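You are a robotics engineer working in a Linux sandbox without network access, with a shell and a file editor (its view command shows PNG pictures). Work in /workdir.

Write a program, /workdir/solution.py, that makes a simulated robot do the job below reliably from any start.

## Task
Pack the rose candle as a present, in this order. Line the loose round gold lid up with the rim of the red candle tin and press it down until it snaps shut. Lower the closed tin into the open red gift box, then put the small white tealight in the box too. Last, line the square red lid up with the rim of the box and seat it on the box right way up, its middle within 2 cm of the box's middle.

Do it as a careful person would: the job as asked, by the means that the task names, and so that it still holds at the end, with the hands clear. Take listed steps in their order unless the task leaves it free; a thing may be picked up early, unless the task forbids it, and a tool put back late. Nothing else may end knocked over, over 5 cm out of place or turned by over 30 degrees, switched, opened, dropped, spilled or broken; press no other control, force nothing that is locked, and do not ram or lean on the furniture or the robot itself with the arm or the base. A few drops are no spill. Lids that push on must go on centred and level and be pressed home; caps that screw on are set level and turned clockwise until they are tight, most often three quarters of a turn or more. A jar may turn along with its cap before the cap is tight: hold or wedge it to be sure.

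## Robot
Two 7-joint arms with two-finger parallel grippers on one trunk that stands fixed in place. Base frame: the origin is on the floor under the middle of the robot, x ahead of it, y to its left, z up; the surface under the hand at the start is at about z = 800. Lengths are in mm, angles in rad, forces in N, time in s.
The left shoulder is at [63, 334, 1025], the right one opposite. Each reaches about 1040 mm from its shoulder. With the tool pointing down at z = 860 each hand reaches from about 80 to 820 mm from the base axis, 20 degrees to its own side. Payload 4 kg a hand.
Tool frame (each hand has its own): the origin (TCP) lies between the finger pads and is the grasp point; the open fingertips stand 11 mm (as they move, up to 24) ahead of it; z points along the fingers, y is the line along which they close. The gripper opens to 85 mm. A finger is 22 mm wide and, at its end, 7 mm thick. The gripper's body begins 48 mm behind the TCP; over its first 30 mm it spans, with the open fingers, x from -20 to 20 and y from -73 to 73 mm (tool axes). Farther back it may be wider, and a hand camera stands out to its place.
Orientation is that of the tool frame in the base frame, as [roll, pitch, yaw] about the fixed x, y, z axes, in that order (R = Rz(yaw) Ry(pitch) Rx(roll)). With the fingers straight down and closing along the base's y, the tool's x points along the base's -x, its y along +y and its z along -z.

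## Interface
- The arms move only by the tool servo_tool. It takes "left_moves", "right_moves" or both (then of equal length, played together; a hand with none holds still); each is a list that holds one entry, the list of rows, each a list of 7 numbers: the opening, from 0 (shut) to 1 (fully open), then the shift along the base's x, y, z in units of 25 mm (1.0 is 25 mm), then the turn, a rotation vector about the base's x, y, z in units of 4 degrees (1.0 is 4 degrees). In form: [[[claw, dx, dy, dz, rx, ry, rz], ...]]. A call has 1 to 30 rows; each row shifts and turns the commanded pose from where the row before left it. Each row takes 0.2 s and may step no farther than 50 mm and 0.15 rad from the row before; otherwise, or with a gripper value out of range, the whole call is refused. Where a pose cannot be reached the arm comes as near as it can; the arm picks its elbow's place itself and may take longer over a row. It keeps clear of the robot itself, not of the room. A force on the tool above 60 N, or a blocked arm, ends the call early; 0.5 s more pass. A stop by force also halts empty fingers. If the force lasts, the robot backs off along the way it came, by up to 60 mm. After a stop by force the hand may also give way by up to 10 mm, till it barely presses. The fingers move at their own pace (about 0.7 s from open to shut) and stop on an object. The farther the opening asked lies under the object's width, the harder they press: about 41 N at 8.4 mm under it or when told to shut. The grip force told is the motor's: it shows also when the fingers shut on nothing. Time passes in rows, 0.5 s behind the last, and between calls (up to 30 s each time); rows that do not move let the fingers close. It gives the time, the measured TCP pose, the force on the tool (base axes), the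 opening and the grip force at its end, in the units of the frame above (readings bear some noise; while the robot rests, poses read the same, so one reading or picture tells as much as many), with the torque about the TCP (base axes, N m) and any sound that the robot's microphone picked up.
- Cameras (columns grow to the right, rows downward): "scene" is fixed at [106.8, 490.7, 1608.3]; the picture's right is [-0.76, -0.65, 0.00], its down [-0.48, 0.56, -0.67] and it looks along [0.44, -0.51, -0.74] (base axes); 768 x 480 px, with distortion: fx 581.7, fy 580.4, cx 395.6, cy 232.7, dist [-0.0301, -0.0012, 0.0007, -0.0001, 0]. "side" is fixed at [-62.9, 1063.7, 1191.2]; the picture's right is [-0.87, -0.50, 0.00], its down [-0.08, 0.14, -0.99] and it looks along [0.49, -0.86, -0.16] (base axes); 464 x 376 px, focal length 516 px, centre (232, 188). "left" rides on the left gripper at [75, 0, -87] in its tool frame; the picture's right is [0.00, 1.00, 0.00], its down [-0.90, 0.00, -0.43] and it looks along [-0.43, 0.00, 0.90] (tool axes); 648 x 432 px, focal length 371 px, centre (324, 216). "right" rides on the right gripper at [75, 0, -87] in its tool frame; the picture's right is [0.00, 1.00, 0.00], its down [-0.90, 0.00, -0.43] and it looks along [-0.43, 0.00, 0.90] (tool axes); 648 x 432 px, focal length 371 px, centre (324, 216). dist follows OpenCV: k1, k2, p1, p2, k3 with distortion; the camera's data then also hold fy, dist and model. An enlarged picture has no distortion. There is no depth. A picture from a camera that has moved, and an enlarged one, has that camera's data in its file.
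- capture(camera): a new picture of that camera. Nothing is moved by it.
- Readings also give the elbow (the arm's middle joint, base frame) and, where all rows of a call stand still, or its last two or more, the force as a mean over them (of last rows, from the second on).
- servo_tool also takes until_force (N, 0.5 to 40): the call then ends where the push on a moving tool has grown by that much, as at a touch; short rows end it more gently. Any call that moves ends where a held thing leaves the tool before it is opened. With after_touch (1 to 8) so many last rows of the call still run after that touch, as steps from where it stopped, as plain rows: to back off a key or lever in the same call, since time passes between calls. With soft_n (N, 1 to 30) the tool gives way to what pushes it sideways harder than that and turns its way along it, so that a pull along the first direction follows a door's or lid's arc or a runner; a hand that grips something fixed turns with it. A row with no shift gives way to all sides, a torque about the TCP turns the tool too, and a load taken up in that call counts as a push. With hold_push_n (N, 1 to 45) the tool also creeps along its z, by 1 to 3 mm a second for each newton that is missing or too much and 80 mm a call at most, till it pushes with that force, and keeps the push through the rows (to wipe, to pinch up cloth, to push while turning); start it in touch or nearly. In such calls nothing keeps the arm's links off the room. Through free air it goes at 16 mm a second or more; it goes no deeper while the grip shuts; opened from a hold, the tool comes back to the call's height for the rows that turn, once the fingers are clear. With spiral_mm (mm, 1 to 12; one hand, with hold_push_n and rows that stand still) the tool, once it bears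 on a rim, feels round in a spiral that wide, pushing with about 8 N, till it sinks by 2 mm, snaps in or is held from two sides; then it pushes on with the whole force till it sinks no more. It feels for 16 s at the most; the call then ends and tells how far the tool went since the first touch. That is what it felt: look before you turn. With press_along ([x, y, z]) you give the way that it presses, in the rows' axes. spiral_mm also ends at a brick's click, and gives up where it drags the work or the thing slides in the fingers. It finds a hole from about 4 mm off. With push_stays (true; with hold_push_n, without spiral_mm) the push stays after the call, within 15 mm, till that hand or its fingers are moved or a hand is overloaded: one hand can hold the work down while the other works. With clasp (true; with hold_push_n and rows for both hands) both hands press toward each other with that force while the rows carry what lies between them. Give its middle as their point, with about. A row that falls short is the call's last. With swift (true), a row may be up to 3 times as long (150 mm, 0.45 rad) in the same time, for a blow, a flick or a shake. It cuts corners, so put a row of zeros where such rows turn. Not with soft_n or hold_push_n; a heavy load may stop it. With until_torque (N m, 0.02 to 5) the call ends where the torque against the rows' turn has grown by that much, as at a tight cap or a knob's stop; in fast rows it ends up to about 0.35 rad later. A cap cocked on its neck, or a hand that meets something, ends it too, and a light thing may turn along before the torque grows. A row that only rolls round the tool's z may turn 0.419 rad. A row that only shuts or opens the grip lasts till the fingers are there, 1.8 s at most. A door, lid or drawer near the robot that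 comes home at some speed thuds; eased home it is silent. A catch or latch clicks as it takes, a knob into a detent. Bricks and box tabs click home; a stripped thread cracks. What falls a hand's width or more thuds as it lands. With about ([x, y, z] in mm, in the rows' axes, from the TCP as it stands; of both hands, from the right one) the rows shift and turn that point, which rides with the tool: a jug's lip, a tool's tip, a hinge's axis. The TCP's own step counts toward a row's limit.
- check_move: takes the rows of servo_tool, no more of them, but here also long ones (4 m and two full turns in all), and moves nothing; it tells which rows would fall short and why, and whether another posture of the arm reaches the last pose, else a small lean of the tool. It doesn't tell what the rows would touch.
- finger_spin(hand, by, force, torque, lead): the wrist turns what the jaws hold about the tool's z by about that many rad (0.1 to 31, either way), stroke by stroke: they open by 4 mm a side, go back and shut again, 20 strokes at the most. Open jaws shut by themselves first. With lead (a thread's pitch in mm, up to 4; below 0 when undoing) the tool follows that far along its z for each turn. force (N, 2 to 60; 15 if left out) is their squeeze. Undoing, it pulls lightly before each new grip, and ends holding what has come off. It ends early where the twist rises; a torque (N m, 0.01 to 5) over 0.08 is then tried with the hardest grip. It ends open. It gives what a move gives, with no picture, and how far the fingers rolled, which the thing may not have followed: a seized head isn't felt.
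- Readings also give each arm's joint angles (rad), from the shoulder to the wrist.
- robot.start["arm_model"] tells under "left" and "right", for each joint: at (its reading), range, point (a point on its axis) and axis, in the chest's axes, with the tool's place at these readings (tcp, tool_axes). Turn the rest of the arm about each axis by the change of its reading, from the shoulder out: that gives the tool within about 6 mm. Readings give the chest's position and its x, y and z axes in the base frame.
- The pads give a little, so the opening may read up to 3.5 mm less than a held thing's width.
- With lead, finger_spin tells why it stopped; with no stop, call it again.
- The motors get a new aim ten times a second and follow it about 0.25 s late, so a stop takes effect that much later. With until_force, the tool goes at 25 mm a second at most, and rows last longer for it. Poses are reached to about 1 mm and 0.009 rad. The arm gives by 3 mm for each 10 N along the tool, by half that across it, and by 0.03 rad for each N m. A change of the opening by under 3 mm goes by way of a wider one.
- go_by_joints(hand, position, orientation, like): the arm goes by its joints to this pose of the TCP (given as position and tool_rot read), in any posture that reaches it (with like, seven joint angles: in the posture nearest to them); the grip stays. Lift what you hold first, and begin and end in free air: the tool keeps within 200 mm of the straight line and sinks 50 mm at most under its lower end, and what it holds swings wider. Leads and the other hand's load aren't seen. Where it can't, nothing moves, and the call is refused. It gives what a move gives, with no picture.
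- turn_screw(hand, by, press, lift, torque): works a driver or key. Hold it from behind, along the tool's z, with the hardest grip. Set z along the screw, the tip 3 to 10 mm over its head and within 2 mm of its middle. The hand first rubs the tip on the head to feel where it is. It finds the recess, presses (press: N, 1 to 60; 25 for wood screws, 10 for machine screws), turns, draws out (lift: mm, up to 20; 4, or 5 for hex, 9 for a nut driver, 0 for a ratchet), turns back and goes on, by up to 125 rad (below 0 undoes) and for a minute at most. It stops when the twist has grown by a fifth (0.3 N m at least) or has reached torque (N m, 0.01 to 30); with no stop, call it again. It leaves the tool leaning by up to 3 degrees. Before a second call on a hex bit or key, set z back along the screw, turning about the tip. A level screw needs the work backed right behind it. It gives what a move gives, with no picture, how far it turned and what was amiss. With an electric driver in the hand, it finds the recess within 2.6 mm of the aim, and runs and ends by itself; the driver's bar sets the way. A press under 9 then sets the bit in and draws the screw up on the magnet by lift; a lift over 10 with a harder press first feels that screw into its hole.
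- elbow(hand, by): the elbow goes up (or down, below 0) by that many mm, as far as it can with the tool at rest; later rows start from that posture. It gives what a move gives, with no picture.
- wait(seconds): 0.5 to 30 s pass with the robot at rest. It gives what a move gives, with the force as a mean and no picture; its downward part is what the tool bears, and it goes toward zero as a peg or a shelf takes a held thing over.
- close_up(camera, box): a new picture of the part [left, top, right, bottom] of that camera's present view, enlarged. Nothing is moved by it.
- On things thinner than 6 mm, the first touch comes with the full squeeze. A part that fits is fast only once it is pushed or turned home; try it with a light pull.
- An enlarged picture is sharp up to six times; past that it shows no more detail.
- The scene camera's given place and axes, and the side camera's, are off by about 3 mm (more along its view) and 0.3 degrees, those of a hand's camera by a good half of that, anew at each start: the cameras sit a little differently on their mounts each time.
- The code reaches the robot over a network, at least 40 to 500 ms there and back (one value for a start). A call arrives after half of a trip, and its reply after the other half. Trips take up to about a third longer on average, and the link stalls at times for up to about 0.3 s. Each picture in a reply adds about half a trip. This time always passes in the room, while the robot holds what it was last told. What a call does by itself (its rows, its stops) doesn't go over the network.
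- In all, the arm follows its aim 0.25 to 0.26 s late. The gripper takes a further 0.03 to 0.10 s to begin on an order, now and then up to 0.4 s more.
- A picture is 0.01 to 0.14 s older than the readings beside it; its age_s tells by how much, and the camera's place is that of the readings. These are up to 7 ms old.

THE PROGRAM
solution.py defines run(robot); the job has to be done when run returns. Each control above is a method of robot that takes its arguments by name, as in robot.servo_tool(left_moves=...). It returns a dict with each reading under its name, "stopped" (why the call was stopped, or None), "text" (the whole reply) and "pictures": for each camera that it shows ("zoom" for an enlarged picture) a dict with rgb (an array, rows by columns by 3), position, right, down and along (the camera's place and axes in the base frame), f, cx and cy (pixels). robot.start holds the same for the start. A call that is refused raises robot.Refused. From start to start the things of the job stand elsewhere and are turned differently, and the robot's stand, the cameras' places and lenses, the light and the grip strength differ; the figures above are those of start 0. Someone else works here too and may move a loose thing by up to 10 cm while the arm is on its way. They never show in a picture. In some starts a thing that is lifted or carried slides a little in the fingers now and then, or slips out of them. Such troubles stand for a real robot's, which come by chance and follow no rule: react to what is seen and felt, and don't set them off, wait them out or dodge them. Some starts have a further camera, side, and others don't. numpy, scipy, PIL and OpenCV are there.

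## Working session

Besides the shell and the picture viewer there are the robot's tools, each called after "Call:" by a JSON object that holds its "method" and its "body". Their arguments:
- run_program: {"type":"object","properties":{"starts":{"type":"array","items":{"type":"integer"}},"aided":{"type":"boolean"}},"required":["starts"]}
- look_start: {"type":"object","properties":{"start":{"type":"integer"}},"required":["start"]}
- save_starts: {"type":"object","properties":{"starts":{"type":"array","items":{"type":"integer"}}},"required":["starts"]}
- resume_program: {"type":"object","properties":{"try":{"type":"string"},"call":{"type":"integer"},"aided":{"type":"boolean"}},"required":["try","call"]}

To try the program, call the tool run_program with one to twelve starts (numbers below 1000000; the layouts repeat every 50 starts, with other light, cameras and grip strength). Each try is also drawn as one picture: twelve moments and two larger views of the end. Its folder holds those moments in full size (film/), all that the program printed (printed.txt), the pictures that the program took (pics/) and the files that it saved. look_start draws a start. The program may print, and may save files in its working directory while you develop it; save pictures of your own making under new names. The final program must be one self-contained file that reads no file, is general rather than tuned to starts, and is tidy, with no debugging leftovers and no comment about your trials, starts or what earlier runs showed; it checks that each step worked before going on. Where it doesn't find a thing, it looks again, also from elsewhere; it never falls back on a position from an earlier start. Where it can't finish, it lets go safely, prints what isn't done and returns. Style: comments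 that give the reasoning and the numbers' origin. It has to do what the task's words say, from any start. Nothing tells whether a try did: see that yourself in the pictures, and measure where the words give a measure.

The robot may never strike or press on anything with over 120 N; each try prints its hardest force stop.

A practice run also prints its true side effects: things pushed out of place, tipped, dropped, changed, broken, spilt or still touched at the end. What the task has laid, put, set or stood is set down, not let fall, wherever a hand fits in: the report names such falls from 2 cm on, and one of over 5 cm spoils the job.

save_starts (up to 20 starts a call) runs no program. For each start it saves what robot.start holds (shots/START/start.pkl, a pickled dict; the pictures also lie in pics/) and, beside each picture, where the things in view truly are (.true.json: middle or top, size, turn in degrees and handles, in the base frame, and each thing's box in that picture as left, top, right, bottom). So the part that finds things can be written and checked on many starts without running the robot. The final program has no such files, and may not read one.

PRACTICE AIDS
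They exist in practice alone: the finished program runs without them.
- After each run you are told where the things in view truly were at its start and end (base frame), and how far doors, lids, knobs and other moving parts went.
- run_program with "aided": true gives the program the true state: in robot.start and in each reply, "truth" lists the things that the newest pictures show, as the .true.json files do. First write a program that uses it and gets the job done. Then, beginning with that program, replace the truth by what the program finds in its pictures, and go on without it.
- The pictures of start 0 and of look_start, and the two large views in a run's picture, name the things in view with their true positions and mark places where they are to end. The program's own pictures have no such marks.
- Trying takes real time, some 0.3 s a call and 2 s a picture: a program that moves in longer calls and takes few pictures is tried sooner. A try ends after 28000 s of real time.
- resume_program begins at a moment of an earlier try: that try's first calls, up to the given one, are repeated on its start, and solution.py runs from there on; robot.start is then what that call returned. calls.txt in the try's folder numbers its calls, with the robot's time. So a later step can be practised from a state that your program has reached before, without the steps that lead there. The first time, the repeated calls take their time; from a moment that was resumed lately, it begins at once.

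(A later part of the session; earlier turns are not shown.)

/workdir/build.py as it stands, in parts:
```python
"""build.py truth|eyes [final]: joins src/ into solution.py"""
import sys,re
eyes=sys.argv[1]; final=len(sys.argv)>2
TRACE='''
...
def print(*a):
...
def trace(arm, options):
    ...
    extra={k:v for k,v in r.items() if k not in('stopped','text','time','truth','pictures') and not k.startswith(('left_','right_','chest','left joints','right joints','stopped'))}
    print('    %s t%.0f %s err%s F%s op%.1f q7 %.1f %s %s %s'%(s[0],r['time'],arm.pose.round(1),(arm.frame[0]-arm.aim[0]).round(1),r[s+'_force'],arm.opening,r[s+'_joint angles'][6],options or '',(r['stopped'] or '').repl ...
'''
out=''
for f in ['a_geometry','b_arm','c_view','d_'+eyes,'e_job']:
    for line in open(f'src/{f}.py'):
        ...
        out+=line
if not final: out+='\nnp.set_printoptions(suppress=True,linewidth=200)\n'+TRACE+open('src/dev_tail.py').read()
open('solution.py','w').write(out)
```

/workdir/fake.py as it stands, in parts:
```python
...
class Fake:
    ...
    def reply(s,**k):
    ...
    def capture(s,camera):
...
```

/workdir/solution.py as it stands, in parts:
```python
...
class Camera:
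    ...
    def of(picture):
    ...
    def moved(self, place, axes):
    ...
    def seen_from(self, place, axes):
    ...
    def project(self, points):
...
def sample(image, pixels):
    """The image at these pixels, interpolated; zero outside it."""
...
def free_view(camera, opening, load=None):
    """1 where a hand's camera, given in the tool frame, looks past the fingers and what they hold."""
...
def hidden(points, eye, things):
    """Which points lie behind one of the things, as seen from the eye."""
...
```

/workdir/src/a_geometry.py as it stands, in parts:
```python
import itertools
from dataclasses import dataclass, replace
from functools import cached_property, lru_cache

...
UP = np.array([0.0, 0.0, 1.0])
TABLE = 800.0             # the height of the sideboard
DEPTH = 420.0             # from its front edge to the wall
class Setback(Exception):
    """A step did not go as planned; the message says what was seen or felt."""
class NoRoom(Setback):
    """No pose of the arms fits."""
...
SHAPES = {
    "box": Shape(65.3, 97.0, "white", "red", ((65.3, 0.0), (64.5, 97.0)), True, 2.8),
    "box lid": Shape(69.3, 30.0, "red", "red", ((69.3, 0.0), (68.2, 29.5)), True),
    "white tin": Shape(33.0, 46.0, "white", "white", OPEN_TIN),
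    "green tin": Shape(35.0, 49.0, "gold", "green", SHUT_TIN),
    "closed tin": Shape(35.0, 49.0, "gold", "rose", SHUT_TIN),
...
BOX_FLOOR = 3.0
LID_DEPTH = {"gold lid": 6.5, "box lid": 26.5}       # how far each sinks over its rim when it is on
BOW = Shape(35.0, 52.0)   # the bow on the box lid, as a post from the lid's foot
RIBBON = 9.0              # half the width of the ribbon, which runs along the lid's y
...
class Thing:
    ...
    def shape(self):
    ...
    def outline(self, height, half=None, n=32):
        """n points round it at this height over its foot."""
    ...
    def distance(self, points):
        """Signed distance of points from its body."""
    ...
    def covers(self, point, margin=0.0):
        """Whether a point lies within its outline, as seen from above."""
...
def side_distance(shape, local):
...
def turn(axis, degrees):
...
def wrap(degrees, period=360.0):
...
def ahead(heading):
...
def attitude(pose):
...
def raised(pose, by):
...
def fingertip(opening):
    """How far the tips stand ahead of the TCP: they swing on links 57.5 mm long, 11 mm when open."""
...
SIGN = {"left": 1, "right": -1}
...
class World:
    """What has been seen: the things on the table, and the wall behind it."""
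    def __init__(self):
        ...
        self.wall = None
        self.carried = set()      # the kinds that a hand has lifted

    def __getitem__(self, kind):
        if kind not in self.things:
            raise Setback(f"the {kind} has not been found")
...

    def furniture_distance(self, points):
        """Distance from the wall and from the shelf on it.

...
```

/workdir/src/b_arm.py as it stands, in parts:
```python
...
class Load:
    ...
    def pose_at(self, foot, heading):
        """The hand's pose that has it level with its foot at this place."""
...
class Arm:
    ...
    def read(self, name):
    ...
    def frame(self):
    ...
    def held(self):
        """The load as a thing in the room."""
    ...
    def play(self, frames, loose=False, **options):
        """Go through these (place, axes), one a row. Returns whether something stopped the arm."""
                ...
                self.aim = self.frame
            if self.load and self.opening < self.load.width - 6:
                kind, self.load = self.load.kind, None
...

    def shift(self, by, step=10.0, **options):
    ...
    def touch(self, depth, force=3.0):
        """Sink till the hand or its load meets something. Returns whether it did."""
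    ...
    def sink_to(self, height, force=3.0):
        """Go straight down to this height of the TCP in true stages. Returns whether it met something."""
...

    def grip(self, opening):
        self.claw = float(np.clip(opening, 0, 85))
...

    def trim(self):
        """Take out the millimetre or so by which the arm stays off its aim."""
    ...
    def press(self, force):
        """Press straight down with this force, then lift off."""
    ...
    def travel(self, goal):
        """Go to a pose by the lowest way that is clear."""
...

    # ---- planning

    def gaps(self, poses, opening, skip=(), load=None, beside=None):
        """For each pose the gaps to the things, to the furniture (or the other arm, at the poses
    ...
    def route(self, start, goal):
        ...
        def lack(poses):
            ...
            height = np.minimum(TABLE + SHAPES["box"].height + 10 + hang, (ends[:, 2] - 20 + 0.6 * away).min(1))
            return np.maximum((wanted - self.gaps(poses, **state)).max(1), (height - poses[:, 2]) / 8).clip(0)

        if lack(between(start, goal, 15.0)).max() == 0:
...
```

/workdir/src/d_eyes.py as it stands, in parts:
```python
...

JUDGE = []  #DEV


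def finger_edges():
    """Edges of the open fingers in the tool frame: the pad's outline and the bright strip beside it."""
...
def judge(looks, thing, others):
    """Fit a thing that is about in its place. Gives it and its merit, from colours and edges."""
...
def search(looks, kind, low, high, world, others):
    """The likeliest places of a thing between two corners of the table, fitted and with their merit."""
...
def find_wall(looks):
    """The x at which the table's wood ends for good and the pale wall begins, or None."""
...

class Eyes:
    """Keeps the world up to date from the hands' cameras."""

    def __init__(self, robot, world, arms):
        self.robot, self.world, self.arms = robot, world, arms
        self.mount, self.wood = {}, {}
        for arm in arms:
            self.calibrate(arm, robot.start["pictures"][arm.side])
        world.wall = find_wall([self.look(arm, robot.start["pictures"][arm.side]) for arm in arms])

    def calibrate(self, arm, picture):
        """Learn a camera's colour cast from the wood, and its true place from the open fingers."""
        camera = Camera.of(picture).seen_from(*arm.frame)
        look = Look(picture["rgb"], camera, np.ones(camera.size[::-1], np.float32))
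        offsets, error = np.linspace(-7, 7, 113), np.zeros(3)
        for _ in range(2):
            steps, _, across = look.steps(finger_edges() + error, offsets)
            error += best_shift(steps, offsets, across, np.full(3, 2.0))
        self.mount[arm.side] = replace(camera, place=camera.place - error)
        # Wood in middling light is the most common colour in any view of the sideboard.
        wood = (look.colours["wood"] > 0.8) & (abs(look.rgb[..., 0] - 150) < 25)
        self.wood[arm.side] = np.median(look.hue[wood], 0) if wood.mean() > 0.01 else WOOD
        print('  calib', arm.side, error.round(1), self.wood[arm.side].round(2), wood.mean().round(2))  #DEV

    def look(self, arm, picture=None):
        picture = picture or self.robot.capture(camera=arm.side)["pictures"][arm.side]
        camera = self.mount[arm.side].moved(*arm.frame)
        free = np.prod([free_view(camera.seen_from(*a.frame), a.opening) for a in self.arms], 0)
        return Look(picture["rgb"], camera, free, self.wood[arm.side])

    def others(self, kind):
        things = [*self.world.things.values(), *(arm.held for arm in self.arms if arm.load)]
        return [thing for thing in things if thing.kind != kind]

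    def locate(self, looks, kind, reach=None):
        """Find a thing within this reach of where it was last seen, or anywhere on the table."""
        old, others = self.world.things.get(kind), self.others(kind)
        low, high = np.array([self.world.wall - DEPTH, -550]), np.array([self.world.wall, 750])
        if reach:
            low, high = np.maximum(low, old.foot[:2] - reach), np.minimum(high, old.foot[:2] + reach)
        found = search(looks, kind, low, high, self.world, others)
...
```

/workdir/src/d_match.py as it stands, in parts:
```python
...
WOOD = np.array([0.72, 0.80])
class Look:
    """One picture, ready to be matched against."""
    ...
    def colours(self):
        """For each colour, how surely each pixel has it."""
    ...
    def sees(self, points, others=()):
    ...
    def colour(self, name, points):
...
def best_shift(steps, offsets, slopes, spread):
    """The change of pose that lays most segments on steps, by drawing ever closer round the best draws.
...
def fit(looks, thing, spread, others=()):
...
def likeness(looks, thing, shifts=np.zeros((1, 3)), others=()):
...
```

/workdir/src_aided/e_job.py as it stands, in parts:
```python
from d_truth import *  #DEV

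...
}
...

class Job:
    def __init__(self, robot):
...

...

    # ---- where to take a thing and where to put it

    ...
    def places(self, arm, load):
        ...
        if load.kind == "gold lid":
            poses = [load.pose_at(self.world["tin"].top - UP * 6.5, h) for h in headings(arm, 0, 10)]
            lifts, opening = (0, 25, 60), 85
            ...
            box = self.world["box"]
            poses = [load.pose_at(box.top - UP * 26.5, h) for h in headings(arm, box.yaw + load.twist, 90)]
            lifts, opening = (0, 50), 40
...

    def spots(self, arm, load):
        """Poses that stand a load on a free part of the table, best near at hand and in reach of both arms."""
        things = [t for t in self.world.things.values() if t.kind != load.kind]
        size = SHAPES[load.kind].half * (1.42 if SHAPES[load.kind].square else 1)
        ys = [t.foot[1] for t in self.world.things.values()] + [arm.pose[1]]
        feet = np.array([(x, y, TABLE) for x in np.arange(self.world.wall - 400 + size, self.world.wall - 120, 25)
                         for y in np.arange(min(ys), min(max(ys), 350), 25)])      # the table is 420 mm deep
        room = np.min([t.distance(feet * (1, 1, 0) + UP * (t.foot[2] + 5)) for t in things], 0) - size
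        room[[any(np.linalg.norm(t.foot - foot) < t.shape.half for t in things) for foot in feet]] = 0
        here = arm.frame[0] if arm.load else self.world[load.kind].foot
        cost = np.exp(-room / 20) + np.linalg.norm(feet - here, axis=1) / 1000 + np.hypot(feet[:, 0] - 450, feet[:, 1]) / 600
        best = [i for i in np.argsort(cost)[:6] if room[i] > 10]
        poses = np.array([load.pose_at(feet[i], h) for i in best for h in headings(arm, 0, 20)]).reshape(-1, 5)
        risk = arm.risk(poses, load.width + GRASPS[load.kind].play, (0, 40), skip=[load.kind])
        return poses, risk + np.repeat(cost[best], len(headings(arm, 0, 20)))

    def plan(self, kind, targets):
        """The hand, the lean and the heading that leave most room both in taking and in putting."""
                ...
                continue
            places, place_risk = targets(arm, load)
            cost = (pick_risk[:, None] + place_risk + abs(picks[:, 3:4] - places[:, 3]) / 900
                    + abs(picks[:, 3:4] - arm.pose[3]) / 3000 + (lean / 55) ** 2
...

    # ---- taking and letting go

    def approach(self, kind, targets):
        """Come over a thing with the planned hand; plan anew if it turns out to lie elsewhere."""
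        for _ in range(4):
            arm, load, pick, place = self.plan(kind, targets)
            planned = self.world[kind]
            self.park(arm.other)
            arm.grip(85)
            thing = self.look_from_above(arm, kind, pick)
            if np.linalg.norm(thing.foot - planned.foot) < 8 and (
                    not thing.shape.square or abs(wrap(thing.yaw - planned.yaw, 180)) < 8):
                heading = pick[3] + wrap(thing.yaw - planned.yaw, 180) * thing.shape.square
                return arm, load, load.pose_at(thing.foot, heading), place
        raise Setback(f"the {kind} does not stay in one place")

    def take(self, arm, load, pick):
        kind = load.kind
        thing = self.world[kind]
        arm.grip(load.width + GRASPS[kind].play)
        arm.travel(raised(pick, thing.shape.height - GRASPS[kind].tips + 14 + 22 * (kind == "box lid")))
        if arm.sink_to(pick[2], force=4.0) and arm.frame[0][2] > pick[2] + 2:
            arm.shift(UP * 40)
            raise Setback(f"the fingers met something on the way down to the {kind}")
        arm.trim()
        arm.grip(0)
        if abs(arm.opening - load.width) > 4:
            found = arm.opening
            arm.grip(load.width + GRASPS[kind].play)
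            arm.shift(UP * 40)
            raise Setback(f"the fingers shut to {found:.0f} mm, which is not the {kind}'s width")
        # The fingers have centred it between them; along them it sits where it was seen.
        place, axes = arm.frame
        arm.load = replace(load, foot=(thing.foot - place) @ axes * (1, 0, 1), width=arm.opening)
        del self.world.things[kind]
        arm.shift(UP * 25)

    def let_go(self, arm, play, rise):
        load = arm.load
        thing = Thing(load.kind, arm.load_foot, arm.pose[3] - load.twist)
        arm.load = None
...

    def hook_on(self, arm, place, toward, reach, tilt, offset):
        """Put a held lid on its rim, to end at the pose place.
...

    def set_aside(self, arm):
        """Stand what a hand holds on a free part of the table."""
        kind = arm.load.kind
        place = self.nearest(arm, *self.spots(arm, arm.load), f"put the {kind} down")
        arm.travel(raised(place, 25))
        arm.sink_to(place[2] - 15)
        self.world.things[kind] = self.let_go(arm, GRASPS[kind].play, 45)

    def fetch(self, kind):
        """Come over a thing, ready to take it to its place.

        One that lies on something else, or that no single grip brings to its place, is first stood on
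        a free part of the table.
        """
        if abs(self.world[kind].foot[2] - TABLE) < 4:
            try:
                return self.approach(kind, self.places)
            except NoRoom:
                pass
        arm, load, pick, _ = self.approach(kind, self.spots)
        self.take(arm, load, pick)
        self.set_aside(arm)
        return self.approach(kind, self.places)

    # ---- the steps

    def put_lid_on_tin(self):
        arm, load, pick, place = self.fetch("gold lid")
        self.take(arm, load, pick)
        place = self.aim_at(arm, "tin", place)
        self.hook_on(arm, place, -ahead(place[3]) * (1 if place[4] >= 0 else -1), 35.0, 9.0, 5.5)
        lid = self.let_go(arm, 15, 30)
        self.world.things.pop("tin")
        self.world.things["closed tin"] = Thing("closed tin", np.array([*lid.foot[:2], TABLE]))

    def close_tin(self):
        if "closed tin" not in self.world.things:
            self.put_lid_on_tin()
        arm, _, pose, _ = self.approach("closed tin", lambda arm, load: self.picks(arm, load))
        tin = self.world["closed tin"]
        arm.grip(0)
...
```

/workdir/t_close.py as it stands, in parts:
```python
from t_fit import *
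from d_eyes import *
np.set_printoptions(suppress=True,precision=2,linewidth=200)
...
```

```bash
cd /workdir; ls runs/012_start11 | head -30 | tr '\n' ' '; grep -n "joint 1" runs/012_start11/trace.txt | head -2 | cut -c1-700; n=$(grep -n "joint 1" runs/012_start11/trace.txt | head -1 | cut -d: -f1); head -$n runs/012_start11/trace.txt | grep '^    l\|plan' | awk '{print $2,$3,$4,$5,$6,$7,$8}' | cut -c1-50 | awk 'NR<8 || NR%3==0' | tr '\n' ';' ; head -c 600 runs/012_start11/calls.txt; sed -n 1,200p fake.py | head -70
```

```text
calls.txt film film.png look_00.pkl look_01.pkl look_02.pkl look_03.pkl look_04.pkl look_05.pkl look_06.pkl look_07.pkl pics printed.txt solution.py trace.txt 65:    l t102 [665.2  92.6 962.6  17.1  24.1] err[ 6.1 28.4  2.7] F[0.4, -0.1, -1.2] op69.6 q7 1.7   {'left hand out of reach, approached as far as the arm can': 'row 16 (row 16: joint 1 at its end (1 is at the shoulder); short by 29.0 mm and 0.0 rad)'}
68:    l t106 [648.2  89.3 964.4  18.   24.1] err[166.5 101.   86.9] F[0.3, -0.9, -0.7] op69.6 q7 1.6   {'left hand out of reach, approached as far as the arm can': 'row 1 (row 1: joint 1 at its end (1 is at the shoulder); short by 9.0 mm and 0.017 rad)'}
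t2 [ 339.5 329. 1169.9 339.9 15.3];t9 [ 339.6 233.6 1170.2 131.5 15.3];t15 [ 338.8 120.6 1168.7 -0.1 15.2];t18 [ 289.4 518.8 1121. 74.8 0.1];gold lid left 0.21 [490. 330. 819.;t28 [ 290.3 519. 1121. 74.8 -0.;t32 [487.6 311.8 868. 80. 17.1] err[;t35 [490.7 329.1 843.3 80. 17. ];t40 [490.6 329.9 819.9 80. 17.1] err[-0.5;t49 [678.8 534.1 909. 40. 17. ];t54 [727. 459.4 874.7 39.9 25.9] err[;t60 [737.7 468.2 859.2 40.3 17.2] err[-0.9;t64 [737.4 468.6 858.6 40.3 17.2] err[-0.2;t67 [738.7 468.7 888.3 40.3 17.2] err[;t73 [741.2 470.1 889.6 39.7 16.6] err[;t77 [740.7 469.7 874.6 39.8 17.8] err[;t82 [739.9 469. 895.7 39.8 17. ];t87 [733.9 467. 881.9 50.1 24. ];t92 [734.4 464.5 852.7 50.1 24. ];t102 [665.2 92.6 962.6 17.1 24.1] err[;1 2.0 s servo_tool
2 2.2 s capture
3 9.4 s servo_tool
4 14.8 s servo_tool
5 15.0 s capture
6 18.4 s servo_tool
7 19.9 s servo_tool
8 20.2 s capture
9 22.3 s servo_tool
10 22.5 s capture
11 25.9 s servo_tool
12 28.4 s servo_tool
13 32.0 s servo_tool
14 32.3 s capture
15 34.2 s servo_tool
16 35.4 s servo_tool
17 36.5 s servo_tool
18 38.7 s servo_tool
19 39.8 s servo_tool
20 42.0 s servo_tool
21 43.4 s servo_tool
22 48.6 s servo_tool
23 48.9 s capture
24 50.9 s servo_tool
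25 52.5 s servo_tool
26 53.6 s servo_tool
27 55.5 s servo_tool
28 57.5 s servo_tool
29 59.5 s servo_tool
30 60.4 s servo_tool
"""Kinematic stand-in for the robot: exercises planning and logic only."""
import pickle,sys,time,os,traceback
import numpy as np
import solution as S
from solution import *
from truth import truth
from builtins import print
NM={'tin':'rose tin candle','box':'gift box','tealight':'tealight','box lid':'box lid','white tin':'vanilla tin candle','green tin':'sage tin candle','gold lid':'tin lid'}
CZ={'tin':23,'box':48,'tealight':8.4,'box lid':26,'white tin':23,'green tin':23,'gold lid':5.3}
def layout(i):
    T=truth(i%20); off=T['off']; th={}
    for k,n in NM.items():
        if n in T: th[k]=Thing(k,np.array([*T[n]['centre'][:2],800.]),T[n]['yaw'])
    if i>=20:
        rng=np.random.default_rng(i); wall=800+off[0]
        for k in('box','box lid','tin','tealight'): th.pop(k)
        for k,(x0,x1,y0,y1) in {'box':(85,300,-140,0),'box lid':(100,260,-345,-215),'tin':(38,365,50,450),'tealight':(25,290,-160,230)}.items():
            while True:
                t=Thing(k,np.array([380+off[0]+rng.uniform(x0,x1),off[1]+rng.uniform(y0,y1),800]),rng.uniform(-180,180))
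                if k=='tin' and t.foot[1]>340+off[1] and t.foot[0]<590+off[0]: continue
                if all(o.distance(t.outline(5)).min()>16 and np.linalg.norm(o.foot-t.foot)>o.shape.half+t.shape.half for o in th.values()) and t.foot[0]<790: break
            th[k]=t
    return th,800+off[0]
class Fake:
    class Refused(Exception): pass
    def __init__(s,i):
        s.start=pickle.load(open(f'shots/{i%20}/start.pkl','rb')); s.th,s.wall=layout(i); s.t=0; s.calls=0
        s.st={}; s.closed=False; s.low=[100,100,100]
        for d in SIGN:
            a=Arm(s,d,None); s.st[d]=dict(p=a.frame[0],R=a.frame[1],h=a.pose[3],op=85.,held=None,q7=s.start[d+'_joint angles'][6])
        s.start['truth']=s.truth()
    def truth(s):
        return [dict(name=NM[k],centre=list((t.foot+UP*CZ[k]).round(1)),yaw=round(t.yaw,1),tilt=0,foot_top_z=[round(t.foot[2],1),0]) for k,t in s.th.items()]
    def reply(s,**k):
        r=dict(stopped=None,time=s.t,text='')
        for d,a in s.st.items():
            r.update({d+'_position':list(a['p']),d+'_tool_rot':list(Rotation.from_matrix(a['R']).as_euler('xyz')),d+'_opening':a['op'],d+'_force':[0,0,a.get('F',0)-(1.5 if a['held'] and s.closed and a['held'][0]=='gold lid' else 0)],d+'_joint angles':[0]*6+[a['q7']]})
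        r.update(k); return r
    def wait(s,seconds): return s.reply()
    def capture(s,camera):
        pic=dict(s.start['pictures'][camera]); pic['rgb']=pic['rgb'][:1,:1]
        return dict(pictures={camera:pic},truth=s.truth())
    def near(s,k,p,d): return np.hypot(*(s.th[k].foot-p)[:2])<d
    def support(s,k,foot,tilted):
        if k=='gold lid' and s.closed: return 38+(803 if s.near('box',foot,45) else 800)
        if k=='gold lid' and s.near('tin',foot,15): return 846 if tilted else 839.5
        if k=='tealight' and s.near('tin',foot,30): return s.th['tin'].foot[2]+49
        if k=='box lid' and s.near('box',foot,20): return 897 if tilted else 870.5
        return 800
    def servo_tool(s,left_moves=None,right_moves=None,**o):
        d='left' if left_moves else 'right'; rows=(left_moves or right_moves)[0]; a=s.st[d]; s.calls+=1; a['F']=0
        assert 1<=len(rows)<=30
        if 'hold_push_n' in o:
            if not s.closed and s.near('tin',a['p'],25) and s.near('tin',s.th['gold lid'].foot,5):
                s.closed=True; s.th['gold lid']=replace(s.th['gold lid'],foot=s.th['tin'].foot+UP*38); return s.reply(heard='snap')
            return s.reply()
        for row in rows:
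            assert np.linalg.norm(row[1:4])*25<=50 and np.radians(np.linalg.norm(row[4:])*4)<=.15 and 0<=row[0]<=1,row
            s.t+=.2; a['p']=a['p']+np.array(row[1:4])*25; a['R']=Rotation.from_rotvec(np.array(row[4:])*4,degrees=True).as_matrix()@a['R']
            R=a['R']; a['h']+=wrap(np.degrees(np.arctan2(-R[0,1],R[1,1]))-a['h'])
            pose=np.array([[*a['p'],a['h'],np.degrees(np.arctan2(R[:,2]@ahead(a['h']),-R[2,2]))]])
            _,_,roll,room=posture(d,pose); a['q7']=np.radians(180-roll[0])
            want=row[0]*85
            if a['held'] and want>a['op']+1: a['held']=None
            if not a['held']:
                for k,w,z in (('gold lid',70,5),('tealight',38,9),('box lid',18,40)):
                    t=s.th[k]
                    if want<w<=a['op'] and np.linalg.norm(t.foot+UP*z-a['p']-R[:,2]*(fingertip(w)-7))<12:
                        a['held']=(k,(t.foot-a['p'])@R,R.T@turn(UP,t.yaw)); a['op']=w
                if not a['held']: a['op']=want
```

```bash
cd /workdir; python3 - <<'E'
s=open('src/d_eyes.py').read()
a=s.index('class Eyes')
s=s[:a]+'''class Eyes:
    """Keeps the world up to date from the hands' cameras."""

    def __init__(self, robot, world, arms):
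        self.robot, self.world, self.arms = robot, world, arms
        self.mount, self.wood = {}, {}
        self.doubted = set()      # kinds that were not found where they were last seen
        pictures = robot.start["pictures"]
        for arm in arms:
            self.calibrate(arm, pictures[arm.side])
        # Until it is seen, the wall is taken to be so near that its shelf just clears the hands.
        nearest = max(arm.frame[0][0] for arm in arms) + 300
        world.wall = find_wall([self.look(arm, pictures[arm.side]) for arm in arms]) or nearest

    def calibrate(self, arm, picture):
        """Learn a camera's true place from the open fingers, and its colour cast from the wood."""
        camera = Camera.of(picture).seen_from(*arm.frame)
        look = Look(picture["rgb"], camera, np.ones(camera.size[::-1], np.float32))
        offsets, error = np.linspace(-7, 7, 113), np.zeros(3)
        for _ in range(2):
            steps, _, across = look.steps(finger_edges() + error, offsets)
            error += best_shift(steps, offsets, across, np.full(3, 2.0))
        self.mount[arm.side] = replace(camera, place=camera.place - error)
        wood = (look.colours["wood"] > 0.8) & (abs(look.rgb[..., 0] - 150) < 25)      # in middling light
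        self.wood[arm.side] = np.median(look.hue[wood], 0) if wood.mean() > 0.01 else WOOD
        print('  calib', arm.side, error.round(1), self.wood[arm.side].round(2), wood.mean().round(2))  #DEV

    def look(self, arm, picture=None):
        picture = picture or self.robot.capture(camera=arm.side)["pictures"][arm.side]
        camera = self.mount[arm.side].moved(*arm.frame)
        free = np.prod([free_view(camera.seen_from(*a.frame), a.opening) for a in self.arms], 0)
        keep(self, arm, picture)  #DEV
        return Look(picture["rgb"], camera, free, self.wood[arm.side])

    def others(self, kind):
        things = [*self.world.things.values(), *(arm.held for arm in self.arms if arm.load)]
        return [thing for thing in things if thing.kind != kind]

    def locate(self, looks, kind, reach=np.inf):
        """Find a thing within this reach of where it was last seen, or anywhere on the table."""
        world, others = self.world, self.others(kind)
        old = world.things.get(kind)
        low, high = np.array([world.wall - DEPTH, -550]), np.array([world.wall, 750])
        found = [(None, 0.0)]
        if old:
            low, high = np.maximum(low, old.foot[:2] - reach), np.minimum(high, old.foot[:2] + reach)
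            found.append(judge(looks, old, others))
        J = list(JUDGE)  #DEV
        if found[-1][1] < 0.8:
            found += search(looks, kind, low, high, world, others)
        thing, merit = max(found, key=lambda f: f[1])
        # Straight edges and plain red match by chance more easily than round ones.
        sure = merit > (0.56 if SHAPES[kind].square else 0.38)
        print('  locate', kind, thing and (thing.foot.round(1), round(thing.yaw, 1), np.round(thing.tilt)), 'merit %.2f' % merit, 'old', old and ('%.2f' % found[1][1], np.round(J, 2)), 'moved', old and thing and np.linalg.norm(thing.foot - old.foot).round(1), '' if sure else 'NOT SURE')  #DEV
        if sure:
            world.move(thing)
            self.doubted.discard(kind)
        return sure

    def contradicted(self, looks, kind):
        """Whether the place where a thing was last seen is in plain view and does not look like it."""
        suits, seen = likeness(looks, self.world[kind], others=self.others(kind))
        return seen[0] > 0.6 and suits[0] < 0.2

    def find(self, kind, *arms):
        """Look with these hands at a thing, at what they hold and at its neighbours. Gives the thing or None."""
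        looks = [self.look(arm) for arm in arms]
        for arm in arms:
            if arm.load:
                self.follow_load(looks, arm)
        if not self.locate(looks, kind, NUDGE):
            self.doubted.add(kind)
            return None
        for other in list(self.world.things):
            if other != kind and self.contradicted(looks, other):
                self.locate(looks, other, NUDGE)
        return self.world[kind]

    def follow_load(self, looks, arm):
        """See how a load sits in the hand now: it may have slid or swung between the pads."""
        kind = arm.load.kind
        thing, sharp = fit(looks, arm.held, (3, 3, 3, 2.5, 2.5, 3 * arm.held.shape.square), self.others(kind))
        suits = likeness(looks, thing, others=self.others(kind))[0][0]
        place, axes = arm.frame
        up = thing.axes[:, 2] @ axes
        lean = np.degrees(np.arctan2(-up[0], -up[2]))
        print('  in hand', kind, 'foot change', ((thing.foot - place) @ axes - arm.load.foot).round(1), 'lean %.1f twist %.1f' % (lean - arm.load.lean, wrap(arm.pose[3] - thing.yaw - arm.load.twist)), 'tilt', np.round(thing.tilt, 1), 'sharp %.2f suits %.2f' % (sharp, suits))  #DEV
        if sharp < 0.2 or suits < 0.2:
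            raise Setback(f"the {kind} does not sit in the hand as it was taken")
        arm.load = replace(arm.load, foot=(thing.foot - place) @ axes, twist=arm.pose[3] - thing.yaw,
                           lean=lean if abs(lean - arm.load.lean) > 2.5 else arm.load.lean)

    def take_stock(self, looks):
        """Find all things in these pictures. Gives the kinds that are missing."""
        world = self.world
        if "gold lid" in world.carried and not world.snapped:      # the lid may lie on the tin, or not
            parts = {kind: world.things.pop(kind) for kind in ("tin", "gold lid") if kind in world.things}
            if not self.locate(looks, "closed tin"):
                world.things.pop("closed tin", None)
                world.things.update(parts)
        closed = world.snapped or "closed tin" in world.things
        kinds = [kind for kind in SHAPES if kind not in (("tin", "gold lid") if closed else ("closed tin",))]
        # What was put into the box need not show from afar.
        sought = [kind for kind in kinds if kind in self.doubted or kind not in world.packed]
        for _ in range(2):      # one that lies on another hides it until it is found itself
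            sought = [kind for kind in sought if not self.locate(looks, kind)]
        for kind in sought:
            if kind in world.things and (kind in self.doubted or self.contradicted(looks, kind)):
                del world.things[kind]
        return [kind for kind in kinds if kind not in world.things]
'''
s=s.replace('JUDGE = []  #DEV\n','JUDGE = []  #DEV\nNUDGE = 130.0      # how far from its last place a thing is sought at once: it may be moved by 100 mm\n')
open('src/d_eyes.py','w').write(s)

s=open('src/a_geometry.py').read()
s=s.replace('''        self.carried = set()      # the kinds that a hand has lifted
''','''        self.carried = set()      # the kinds that a hand has lifted
        self.packed = set()       # those that have been set down in the box
        self.snapped = False
''')
s=s.replace('''    def furniture_distance''','''    def move(self, thing):
        """Note a thing's new place. The box takes along what is in it."""
        old = self.things.get(thing.kind)
        if thing.kind == "box" and old:
            swing = turn(UP, wrap(thing.yaw - old.yaw, 90))
            for kind in self.packed & set(self.things):
                self.things[kind] = replace(self[kind], foot=thing.foot + swing @ (self[kind].foot - old.foot))
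        self.things[thing.kind] = thing

    def furniture_distance''')
open('src/a_geometry.py','w').write(s)

s=open('src/b_arm.py').read()
s=s.replace('''    # ---- planning
''','''    def unwind(self):
        """Turn the first and third joints back together, where the upper arm stands upright.

        There they turn about the same line and can wind up against each other unnoticed, and later
        the first runs into its end.
        """
        joints = self.read("joint angles")
        if abs(joints[2]) > 0.8:
            self.reply = self.robot.go_by_joints(
                hand=self.side, position=self.read("position").tolist(), orientation=self.read("tool_rot").tolist(),
                like=(joints - joints[2] * np.array([1, 0, 1, 0, 0, 0, 0])).tolist())
            self.aim = self.frame
            print('UNWOUND', self.side, joints, self.read("joint angles"), self.reply["stopped"])  #DEV

    # ---- planning
''')
s=s.replace('''            if self.load and self.opening < self.load.width - 6:''','''            if self.load and (self.opening < self.load.width - 6 or "left the tool" in str(self.reply["stopped"])):''')
s=s.replace('''            return np.maximum((wanted - self.gaps(poses, **state)).max(1), (height - poses[:, 2]) / 8).clip(0)
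''','''            # A load is kept over the table.
            edge = min(self.world.wall - DEPTH + 50, ends[:, 0].min()) if self.load else 0
            return np.max([(wanted - self.gaps(poses, **state)).max(1), (height - poses[:, 2]) / 8,
                           (edge - poses[:, 0]) / 8], 0).clip(0)
''')
open('src/b_arm.py','w').write(s)

s=open('src/e_job.py').read()
s=s.replace('from d_truth import','from d_eyes import')
s=s.replace('LID_DEPTH = {"gold lid": 6.5, "box lid": 26.5}       # how far each sinks over its rim when it is on\n','ATTEMPTS = 10\n')
a=s.index('class Job:'); b=s.index('    # ---- where to take a thing')
s=s[:a]+'''def stayed(planned, thing, within=8.0):
    """Whether a thing is still about where a plan had it."""
    return np.linalg.norm(thing.foot - planned.foot) < within and (
        not thing.shape.square or abs(wrap(thing.yaw - planned.yaw, 90 if thing.kind == "box" else 180)) < within)


class Job:
    def __init__(self, robot):
        self.robot = robot
        self.world = World()
        self.arms = [Arm(robot, side, self.world) for side in SIGN]
        self.arms[0].other, self.arms[1].other = self.arms[::-1]
        self.eyes = Eyes(robot, self.world, self.arms)
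        self.looks = []           # of the last survey
        self.grip_in_use = None   # (kind, side, pose)
        self.failed_grips = []

    # ---- where to stand and look

    def nearest(self, arm, poses, cost, what):
        """The pose of least cost, with a little added for turning the wrist."""
        cost = cost + abs(poses[:, 3] - arm.pose[3]) / 1500
        if not np.isfinite(cost).any():
            raise NoRoom(f"the {arm.side} hand has no room to {what}")
        return poses[np.argmin(cost)]

    def park(self, arm):
        """Take a hand back in front of its own shoulder, clear of the table."""
        poses = np.array([[290, 520 * SIGN[arm.side], 1120, h, 0] for h in headings(arm, 0, 15)], float)
        if np.linalg.norm(arm.pose[:3] - poses[0, :3]) > 20:
            arm.travel(self.nearest(arm, poses, arm.risk(poses, arm.opening), "rest"))
            arm.unwind()

    def view(self, arm, thing, attitudes, offsets, beside=None):
        """The best pose to look at a thing from, with its top at one of these places in the tool frame."""
        poses = np.array([[*(thing.top - attitude([0, 0, 0, *a]) @ offset), *a]
                          for a, offset in itertools.product(attitudes, offsets)])
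        beside = arm.other.pose[None] if beside is None else beside
        cost = arm.risk(poses, arm.opening, lifts=(-10, 0), load=arm.load, beside=beside)
        mount = self.eyes.mount[arm.side]
        free = free_view(mount, arm.opening, arm.load)
        rim = thing.outline(thing.shape.height, thing.shape.half + 5, 24)
        others = [t for t in self.world.things.values() if t.kind != thing.kind]
        for i in np.flatnonzero(np.isfinite(cost)):
            camera = mount.moved(poses[i, :3], attitude(poses[i]))
            seen = sample(free, camera.project(rim)) * ~hidden(rim, camera.place, others)
            cost[i] += 2 * (1 - seen.mean()) + np.linalg.norm(poses[i, :3] - thing.top) / 250
        return self.nearest(arm, poses, cost, f"look at the {thing.kind}")

    def watch(self, arm, thing, beside=None):
        """Bring an empty hand to where it sees a thing from 300 mm or more, at any heading."""
        attitudes = itertools.product(headings(arm, 0, 20), (15, 30, 45, -15, -30))
        offsets = [(75 - 0.27 * d, y, d - 87) for d in (300, 380, 460, 560) for y in (-0.3 * d, 0, 0.3 * d)]
        arm.travel(self.view(arm, thing, attitudes, offsets, beside))

    def see(self, kind, *arms):
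        """Find a thing from where these hands are."""
        thing = self.eyes.find(kind, *arms)
        if not thing:
            raise Setback(f"the {kind} is not where it was")
        return thing

    def look_from_above(self, arm, kind, pose):
        """Bring the hand over a thing, turned as in this pose, and find it; failing that, from higher up."""
        near = itertools.product((-20, 0, 20, 40, 60), (0, -45, 45, -90, 90), (60, 85, 110, 140, 180))
        arm.travel(self.view(arm, self.world[kind], [pose[3:]], near))
        if self.eyes.find(kind, arm):
            return self.world[kind]
        far = itertools.product((-80, -30, 20, 70), (0, -80, 80), (210, 260, 310))
        arm.travel(self.view(arm, self.world[kind], [pose[3:]], far))
        return self.see(kind, arm)

    def survey(self):
        """Look over the whole table, each hand from two places, then into what was hidden from there."""
        world, self.looks = self.world, []
        for arm, places in zip(self.arms, ((370, 130), (-80, -260))):
            for y in places:
                # From here the table's whole depth shows above the fingers.
                poses = np.array([[max(world.wall - 410, 340), y, 1200, h, 15] for h in headings(arm, 0, 10)])
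                cost = arm.risk(poses, 85) + abs(wrap(poses[:, 3])) / 60
                arm.travel(self.nearest(arm, poses, cost, "look over the table"))
                self.looks.append(self.eyes.look(arm))
                world.wall = find_wall(self.looks) or world.wall
            self.park(arm)
        for _ in range(4):
            missing = self.eyes.take_stock(self.looks)
            if not missing or not world.things:
                return
            spot = self.least_seen()
            arm = self.arms[0] if spot.foot[1] > 0 else self.arms[1]
            print('LOOK AGAIN', missing, spot.foot)  #DEV
            self.watch(arm, spot)
            self.looks.append(self.eyes.look(arm))
            self.park(arm)
        self.eyes.take_stock(self.looks)

    def table_grid(self, margin, beyond=0):
        """Places on the table this far from its front and back, along the stretch where the things are."""
        ys = [thing.foot[1] for thing in self.world.things.values()]
        return np.mgrid[self.world.wall - DEPTH + margin:self.world.wall - margin:20,
                        min(ys) - beyond:max(ys) + beyond + 1:20, TABLE:TABLE + 1].reshape(3, -1).T

    def least_seen(self):
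        """The place where a tealight, the smallest thing, would have been seen worst."""
        things, feet = list(self.world.things.values()), self.table_grid(20, 80)
        feet = feet[np.min([thing.distance(feet + UP * 10) for thing in things], 0) > 19]
        tops = feet[:, None] + Thing("tealight", np.zeros(3)).outline(17, n=8)
        seen = sum(look.sees(tops, things).mean(1) ** 2 for look in self.looks)
        return Thing("tealight", feet[seen.argmin()])

'''+s[b:]
a=s.index('    def spots(self'); b=s.index('    def plan(self')
s=s[:a]+'''    def spots(self, arm, load):
        """Poses that stand a load on bare wood, best near at hand and in reach of both arms."""
        things = [t for t in self.world.things.values() if t.kind != load.kind]
        size = SHAPES[load.kind].half * (1.42 if SHAPES[load.kind].square else 1)
        feet = self.table_grid(size + 20)
        room = np.min([side_distance(t.shape, (feet - t.foot) @ t.axes) for t in things], 0) - size
        rings = feet[:, None] + Thing("tin", np.zeros(3)).outline(0, size + 15, 16)
        strange = sum(look.sees(rings) * (look.colour("wood", rings) < 0.1) for look in self.looks).mean(1)
        here = arm.frame[0] if arm.load else self.world[load.kind].foot
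        cost = (np.exp(-room.clip(0) / 20) + 0.6 * strange + np.linalg.norm(feet - here, axis=1) / 1000
                + np.hypot(feet[:, 0] - 450, feet[:, 1]) / 600)
        best, turns = [i for i in np.argsort(cost) if room[i] > 10][:12:2], headings(arm, 0, 20)
        poses = np.array([load.pose_at(feet[i], h) for i in best for h in turns]).reshape(-1, 5)
        risk = arm.risk(poses, load.width + GRASPS[load.kind].play, (0, 40), skip=[load.kind])
        return poses, risk + np.repeat(cost[best], len(turns))

'''+s[b:]
s=s.replace('''            places, place_risk = targets(arm, load)
''','''            for _, _, pose in (grip for grip in self.failed_grips if grip[:2] == (kind, arm.side)):
                pick_risk += 0.15 * np.exp(-abs(picks[:, 3] - pose[3]) / 40)      # try another way next time
            places, place_risk = targets(arm, load)
            if not len(places):
                continue
''')
s=s.replace('self.world["tin"].top - UP * 6.5, h)','self.world["tin"].top - UP * LID_DEPTH["gold lid"], h)')
s=s.replace('''            poses = [load.pose_at(box.top - UP * 26.5, h) for h in headings(arm, box.yaw + load.twist, 90)]''','''            seat = box.top - UP * LID_DEPTH["box lid"]
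            poses = [load.pose_at(seat, h) for h in headings(arm, box.yaw + load.twist, 90)]''')
a=s.index('    # ---- taking and letting go'); b=s.index('    def hook_on')
s=s[:a]+'''    # ---- taking and letting go

    def approach(self, kind, targets):
        """Bring the open fingers just over a thing; plan anew whenever it turns out to lie elsewhere.

        Gives the hand, the load as it will be, the pose to grip in and the pose planned to put it in.
        """
        grasp = GRASPS[kind]
        for _ in range(5):
            arm, load, pick, place = self.plan(kind, targets)
            self.grip_in_use = kind, arm.side, pick
            planned = self.world[kind]

            def pose_for(thing):
                return load.pose_at(thing.foot, pick[3] + wrap(thing.yaw - planned.yaw, 180) * thing.shape.square)

            self.park(arm.other)
            arm.grip(85)
            if not stayed(planned, self.look_from_above(arm, kind, pick)):
                continue
            arm.grip(load.width + grasp.play)
            tallest = BOW.height if kind == "box lid" else planned.shape.height
            arm.travel(raised(pose_for(self.world[kind]), tallest - grasp.tips + 14))
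            if self.eyes.find(kind, arm) and stayed(planned, self.world[kind]):
                return arm, load, pose_for(self.world[kind]), place
            arm.shift(UP * 30)
        raise Setback(f"the {kind} does not stay in one place")

    def take(self, kind, targets):
        """Pick a thing up. Gives the hand and the pose planned to put it in."""
        arm, load, pick, place = self.approach(kind, targets)
        thing = self.world[kind]
        arm.aim_over(pick)
        if arm.sink_to(pick[2], force=4.0) and arm.frame[0][2] > pick[2] + 2:
            raise Setback(f"the fingers met something on the way down to the {kind}")
        arm.trim()
        arm.grip(0)
        width = arm.opening
        if abs(width - load.width) > 4:
            arm.grip(load.width + GRASPS[kind].play)
            raise Setback(f"the fingers shut to {width:.0f} mm, which is not the {kind}'s width")
        # The fingers have centred it between them; along them it sits where it was seen.
        tcp, axes = arm.frame
        arm.load = replace(load, foot=(thing.foot - tcp) @ axes * (1, 0, 1), width=width)
        del self.world.things[kind]
        self.world.carried.add(kind)
        arm.shift(UP * 25)
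        return arm, place

    def let_go(self, arm, play, rise, floor=None):
        """Open by this much, rise, and note the thing as standing there, on this height if it is known."""
        thing = replace(arm.held, tilt=(0.0, 0.0))
        self.world.move(replace(thing, foot=np.array([*thing.foot[:2], floor or thing.foot[2]])))
        width, arm.load = arm.load.width, None
        arm.grip(width + play)
        arm.shift(UP * rise, step=15.0)

    def aim_at(self, arm, target, place, watcher=None):
        """Carry the load to its target and look at both; gives the pose that puts it in place."""
        for _ in range(5):
            planned, lean = self.world[target], arm.load.lean
            if watcher:
                arm.travel(raised(place, LID_DEPTH["box lid"] + 22))
                thing = self.see(target, watcher, arm)
            else:
                thing = self.look_from_above(arm, target, place)
            poses, risk = self.places(arm, arm.load)
            place = self.nearest(arm, poses, risk + abs(poses[:, 3] - arm.pose[3]) / 300, f"put the {arm.load.kind}")
            if stayed(planned, thing, 15) and abs(place[3] - arm.pose[3]) < 25 and arm.load.lean == lean:
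                return place
        raise Setback(f"the {target} does not stay in one place")

'''+s[b:]
s=s.replace('arm.load_foot','arm.held.foot')
a=s.index('    def set_aside')
s=s[:a]+'''    def set_aside(self, arm):
        """Stand what a hand holds on a free part of the table."""
        kind = arm.load.kind
        place = self.nearest(arm, *self.spots(arm, arm.load), f"put the {kind} down")
        arm.travel(raised(place, 25))
        arm.sink_to(place[2] - 15)
        self.let_go(arm, GRASPS[kind].play, 45, TABLE)

    def fetch(self, kind):
        """Pick a thing up, ready to take it to its place.

        One that lies aslant, or that no single grip brings to its place, is first stood on a free
        part of the table.
        """
        if np.hypot(*self.world[kind].tilt) < 4:
            with suppress(NoRoom):
                return self.take(kind, self.places)
        self.set_aside(self.take(kind, self.spots)[0])
        return self.take(kind, self.places)

    # ---- the steps

    def close_tin(self):
        world = self.world
        if "closed tin" in world.things:      # the lid lies on it already
            arm = self.approach("closed tin", self.picks)[0]
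        else:
            arm, place = self.fetch("gold lid")
            place = self.aim_at(arm, "tin", place)
            self.hook_on(arm, place, -ahead(place[3]) * (1 if place[4] >= 0 else -1), 35.0, 9.0, 5.5)
            self.let_go(arm, 15, 40, TABLE)
            del world.things["tin"]
            world.move(replace(world.things.pop("gold lid"), kind="closed tin"))
            self.see("closed tin", arm)
        world.snapped = self.press_lid(arm)
        if not world.snapped:
            tin = world.things.pop("closed tin")
            world.move(replace(tin, kind="tin"))
            world.move(Thing("gold lid", tin.top - UP * 7))
            self.set_aside(self.take("gold lid", self.spots)[0])
            raise Setback("the gold lid lay askew or did not snap, and was taken off again")

    def press_lid(self, arm):
        """Press on the middle of the gold lid with shut fingers. Returns whether it snapped."""
        top, pose = self.world["closed tin"].top, arm.pose
        corner = np.array([11 * np.sign(round(pose[4] / 5)), 0, fingertip(0)])      # the lowest of the tips
        over = np.array([*(top + UP * 15 - attitude(pose) @ corner), *pose[3:]])
        arm.shift(UP * max(over[2] - pose[2], 0))
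        arm.grip(0)
        arm.travel(over)
        arm.heard = ""
        for force in (40, 45):
            arm.trim()
            met = arm.touch(35)
            proud = (arm.frame[0] + arm.frame[1] @ corner - top)[2]
            print('  press: proud', round(proud, 1))  #DEV
            # A lid that lies level on the rim stands 1 to 2 mm proud; one that is askew, 4 mm or more.
            if not met or abs(proud) > 3.5:
                break
            arm.press(force)
            if "snap" in arm.heard:
                return True
        arm.shift(UP * 25)
        return False

    def pack(self, kind, clear, play, rise, floor=None):
        """Set a thing down in the box from this height, open by play, rise, and see that it is there."""
        try:
            arm, place = self.fetch(kind)
        except NoRoom:
            if not self.in_box(kind):      # where it has fallen in, it may lie out of the hand's reach
                raise
        else:
            self.set_down(arm, self.aim_at(arm, "box", place), clear)
            self.let_go(arm, play, rise, floor)
            self.see(kind, arm)
            self.eyes.find("box", arm)
            if not self.in_box(kind):
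                raise Setback(f"the {kind} has come to stand beside the box")
        self.world.packed.add(kind)

    def in_box(self, kind):
        return self.world["box"].covers(self.world[kind].foot, -10)

    def put_tin_in_box(self):
        self.pack("closed tin", 110, 6, 75, TABLE + BOX_FLOOR)

    def put_tealight_in_box(self):
        self.pack("tealight", 61, 12, 70)

    def put_lid_on_box(self):
        """The lid hides the box from the hand that holds it, so the other hand watches from the side."""
        arm, place = self.fetch("box lid")
        watcher = arm.other
        self.watch(watcher, self.world["box"], np.array([arm.pose, place, raised(place, 50)]))
        place = self.aim_at(arm, "box", place, watcher)
        corners = [ahead(place[3] - arm.load.twist + 45 + 90 * k) for k in range(4)]
        self.hook_on(arm, place, min(corners, key=lambda d: d[0]), 98.0, 6.0, 7.0)
        self.let_go(arm, 22, 50)
        lid, box = self.see("box lid", watcher, arm), self.see("box", watcher, arm)
        off = lid.foot - (box.top - UP * LID_DEPTH["box lid"])
        print('SEATED', off.round(1), np.round(lid.tilt, 1), round(wrap(lid.yaw - box.yaw, 90), 1))  #DEV
        if np.hypot(*off[:2]) > 12 or abs(off[2]) > 8 or np.hypot(*lid.tilt) > 6:
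            raise Setback("the box lid is not seated")

    def free_hands(self):
        """Lift clear, put down what is held, and draw both hands back, open."""
        for arm in sorted(self.arms, key=lambda a: a.pose[2]):
            if arm.pose[2] < TABLE + 165:
                arm.shift(UP * min(45, TABLE + 165 - arm.pose[2]))
            if arm.load:
                self.park(arm.other)
                self.set_aside(arm)
        for arm in sorted(self.arms, key=lambda a: -a.pose[2]):
            self.park(arm)
            arm.grip(85)

    def run(self):
        steps = [self.close_tin, self.put_tin_in_box, self.put_tealight_in_box, self.put_lid_on_box]
        for _ in range(ATTEMPTS):
            try:
                self.free_hands()
                if not steps:
                    break
                self.survey()
                while steps:
                    print("STEP", steps[0].__name__)  #DEV
                    self.grip_in_use = None
                    steps[0]()
                    steps.pop(0)
            except (Setback, self.robot.Refused) as setback:
                print(f"Setback: {setback}.")
                self.failed_grips += [self.grip_in_use] if self.grip_in_use else []
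        else:
            with suppress(Setback, self.robot.Refused):
                self.free_hands()
        print("Not done: " + ", ".join(step.__name__.replace("_", " ") for step in steps) if steps else "The present is packed.")


def run(robot):
    Job(robot).run()
'''
open('src/e_job.py','w').write(s)
s=open('src/a_geometry.py').read()
s=s.replace('import itertools\n','import itertools\nfrom contextlib import suppress\n')
open('src/a_geometry.py','w').write(s)
s=open('src/b_arm.py').read()
s=s.replace('''    def grip(self, opening):''','''    def aim_over(self, pose):
        """Make the last few millimetres sideways, to be straight over this pose."""
        self.play([(np.array([*pose[:2], self.aim[0][2]]), attitude(pose))] * 2)

    def grip(self, opening):''')
open('src/b_arm.py','w').write(s)
s=open('build.py').read()
s=s.replace("['a_geometry','b_arm','c_view','d_'+eyes,'e_job']","['a_geometry','b_arm','c_view','d_match','d_eyes','e_job']")
s=s.replace("eyes=sys.argv[1]; final=len(sys.argv)>2","final='final' in sys.argv").replace('truth|eyes ','')
s=s.replace("op%.1f q7 %.1f","op%.1f q %s").replace("r[s+'_joint angles'][6]","np.round(r[s+'_joint angles'],1)")
open('build.py','w').write(s)
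open('src/dev_tail.py','w').write('''import pickle
COUNT=[0]
def keep(eyes,arm,picture):
    rec=dict(side=arm.side,picture=picture,arms={a.side:dict(frame=a.frame,opening=a.opening,load=a.load and dict(vars(a.load)),pose=a.pose) for a in eyes.arms},
             things={k:(t.foot,t.yaw,t.tilt) for k,t in eyes.world.things.items()},wall=eyes.world.wall,carried=set(eyes.world.carried),mount={k:dict(vars(v)) for k,v in eyes.mount.items()},wood=eyes.wood)
    pickle.dump(rec,open(f'view_{COUNT[0]:02d}.pkl','wb')); print('  view',COUNT[0],arm.side); COUNT[0]+=1
''')
E
sed -i '1a keep=lambda *a:0  #DEV' src/d_eyes.py; python3 build.py && python3 -c "import solution" && wc -l solution.py
```

```text
1430 solution.py
```

Call:
{"method": "run_program", "body": {"starts": [11,3]}}

```text
start 11: the program ran to its end; ended at 154 s after 55 calls; force stops 0; side effects: none; picture: runs/013_start11/film.png
truly, at the start (base frame, mm): rose tin candle middle [734.0, 465.0, 823.0], turned 20.0 degrees; gift box middle [665.0, 66.0, 848.0], turned -118.0 degrees; tealight middle [450.0, 240.0, 808.0], turned -145.0 degrees; box lid middle [591.0, -184.0, 826.0], turned -15.0 degrees; tin lid middle [490.0, 330.0, 805.0], turned -90.0 degrees; tin lid middle [600.0, 430.0, 844.0], turned -90.0 degrees; vanilla tin candle middle [560.0, 230.0, 823.0], turned -90.0 degrees; sage tin candle middle [600.0, 430.0, 823.0], turned -90.0 degrees; taper candle middle [519.0, 590.0, 809.0], turned 5.0 degrees
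truly, at the end (base frame, mm): rose tin candle middle [734.0, 465.0, 823.0], turned 20.0 degrees; gift box middle [665.0, 66.0, 848.0], turned -118.0 degrees; tealight middle [450.0, 240.0, 808.0], turned -145.0 degrees; box lid middle [591.0, -184.0, 826.0], turned -15.0 degrees; taper candle middle [519.0, 590.0, 809.0], turned 5.0 degrees; tin lid middle [490.0, 330.0, 805.0], turned -90.0 degrees; tin lid middle [600.0, 430.0, 844.0], turned -90.0 degrees; taper candle middle [579.0, 590.0, 809.0], turned 5.0 degrees; sage tin candle middle [600.0, 430.0, 823.0], turned -90.0 degrees
UNWOUND left [ 1.285  0.14   2.196  1.689 -0.113  1.534 -2.222] [-0.714 -0.04  -0.014  1.663 -0.003  1.52  -2.44 ] None
Setback: no clear way was found for the left hand.
Setback: no clear way was found for the left hand.
Setback: no clear way was found for the left hand.
Setback: no clear way was found for the left hand.
Setback: no clear way was found for the left hand.
Setback: no clear way was found for the left hand.
Setback: no clear way was found for the left hand.
Setback: no clear way was found for the left hand.
Setback: no clear way was found for the left hand.
Setback: no clear way was found for the left hand.
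Not done: close tin, put tin in box, put tealight in box, put lid on box

start 3: the program ran to its end; ended at 144 s after 55 calls; force stops 0; side effects: none; picture: runs/013_start3/film.png
truly, at the start (base frame, mm): rose tin candle middle [640.0, 158.0, 823.0], turned 48.0 degrees; gift box middle [596.0, -103.0, 848.0], turned 32.0 degrees; tealight middle [497.0, 52.0, 808.0], turned -4.0 degrees; box lid middle [626.0, -323.0, 826.0], turned -91.0 degrees; vanilla tin candle middle [510.0, 130.0, 823.0], turned -90.0 degrees; tin lid middle [440.0, 230.0, 805.0], turned -90.0 degrees; jar candle middle [678.0, 210.0, 1405.0], turned -90.0 degrees; tin lid middle [550.0, 330.0, 844.0], turned -90.0 degrees; sage tin candle middle [550.0, 330.0, 823.0], turned -90.0 degrees; glass storage jar middle [678.0, 30.0, 1442.0], turned -90.0 degrees; pillar candle middle [678.0, 390.0, 1419.0], turned -90.0 degrees
truly, at the end (base frame, mm): rose tin candle middle [640.0, 158.0, 823.0], turned 48.0 degrees; gift box middle [596.0, -103.0, 848.0], turned 32.0 degrees; tealight middle [497.0, 52.0, 808.0], turned -4.0 degrees; box lid middle [626.0, -323.0, 826.0], turned -91.0 degrees; taper candle middle [469.0, 490.0, 809.0], turned 5.0 degrees; taper candle middle [529.0, 490.0, 809.0], turned 5.0 degrees; tin lid middle [550.0, 330.0, 844.0], turned -90.0 degrees; sage tin candle middle [550.0, 330.0, 823.0], turned -90.0 degrees; tin lid middle [440.0, 230.0, 805.0], turned -90.0 degrees
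Setback: no clear way was found for the left hand.
Setback: no clear way was found for the left hand.
Setback: no clear way was found for the left hand.
Setback: no clear way was found for the left hand.
Setback: no clear way was found for the left hand.
Setback: no clear way was found for the left hand.
Setback: no clear way was found for the left hand.
Setback: no clear way was found for the left hand.
Setback: no clear way was found for the left hand.
Setback: no clear way was found for the left hand.
Not done: close tin, put tin in box, put tealight in box, put lid on box
```

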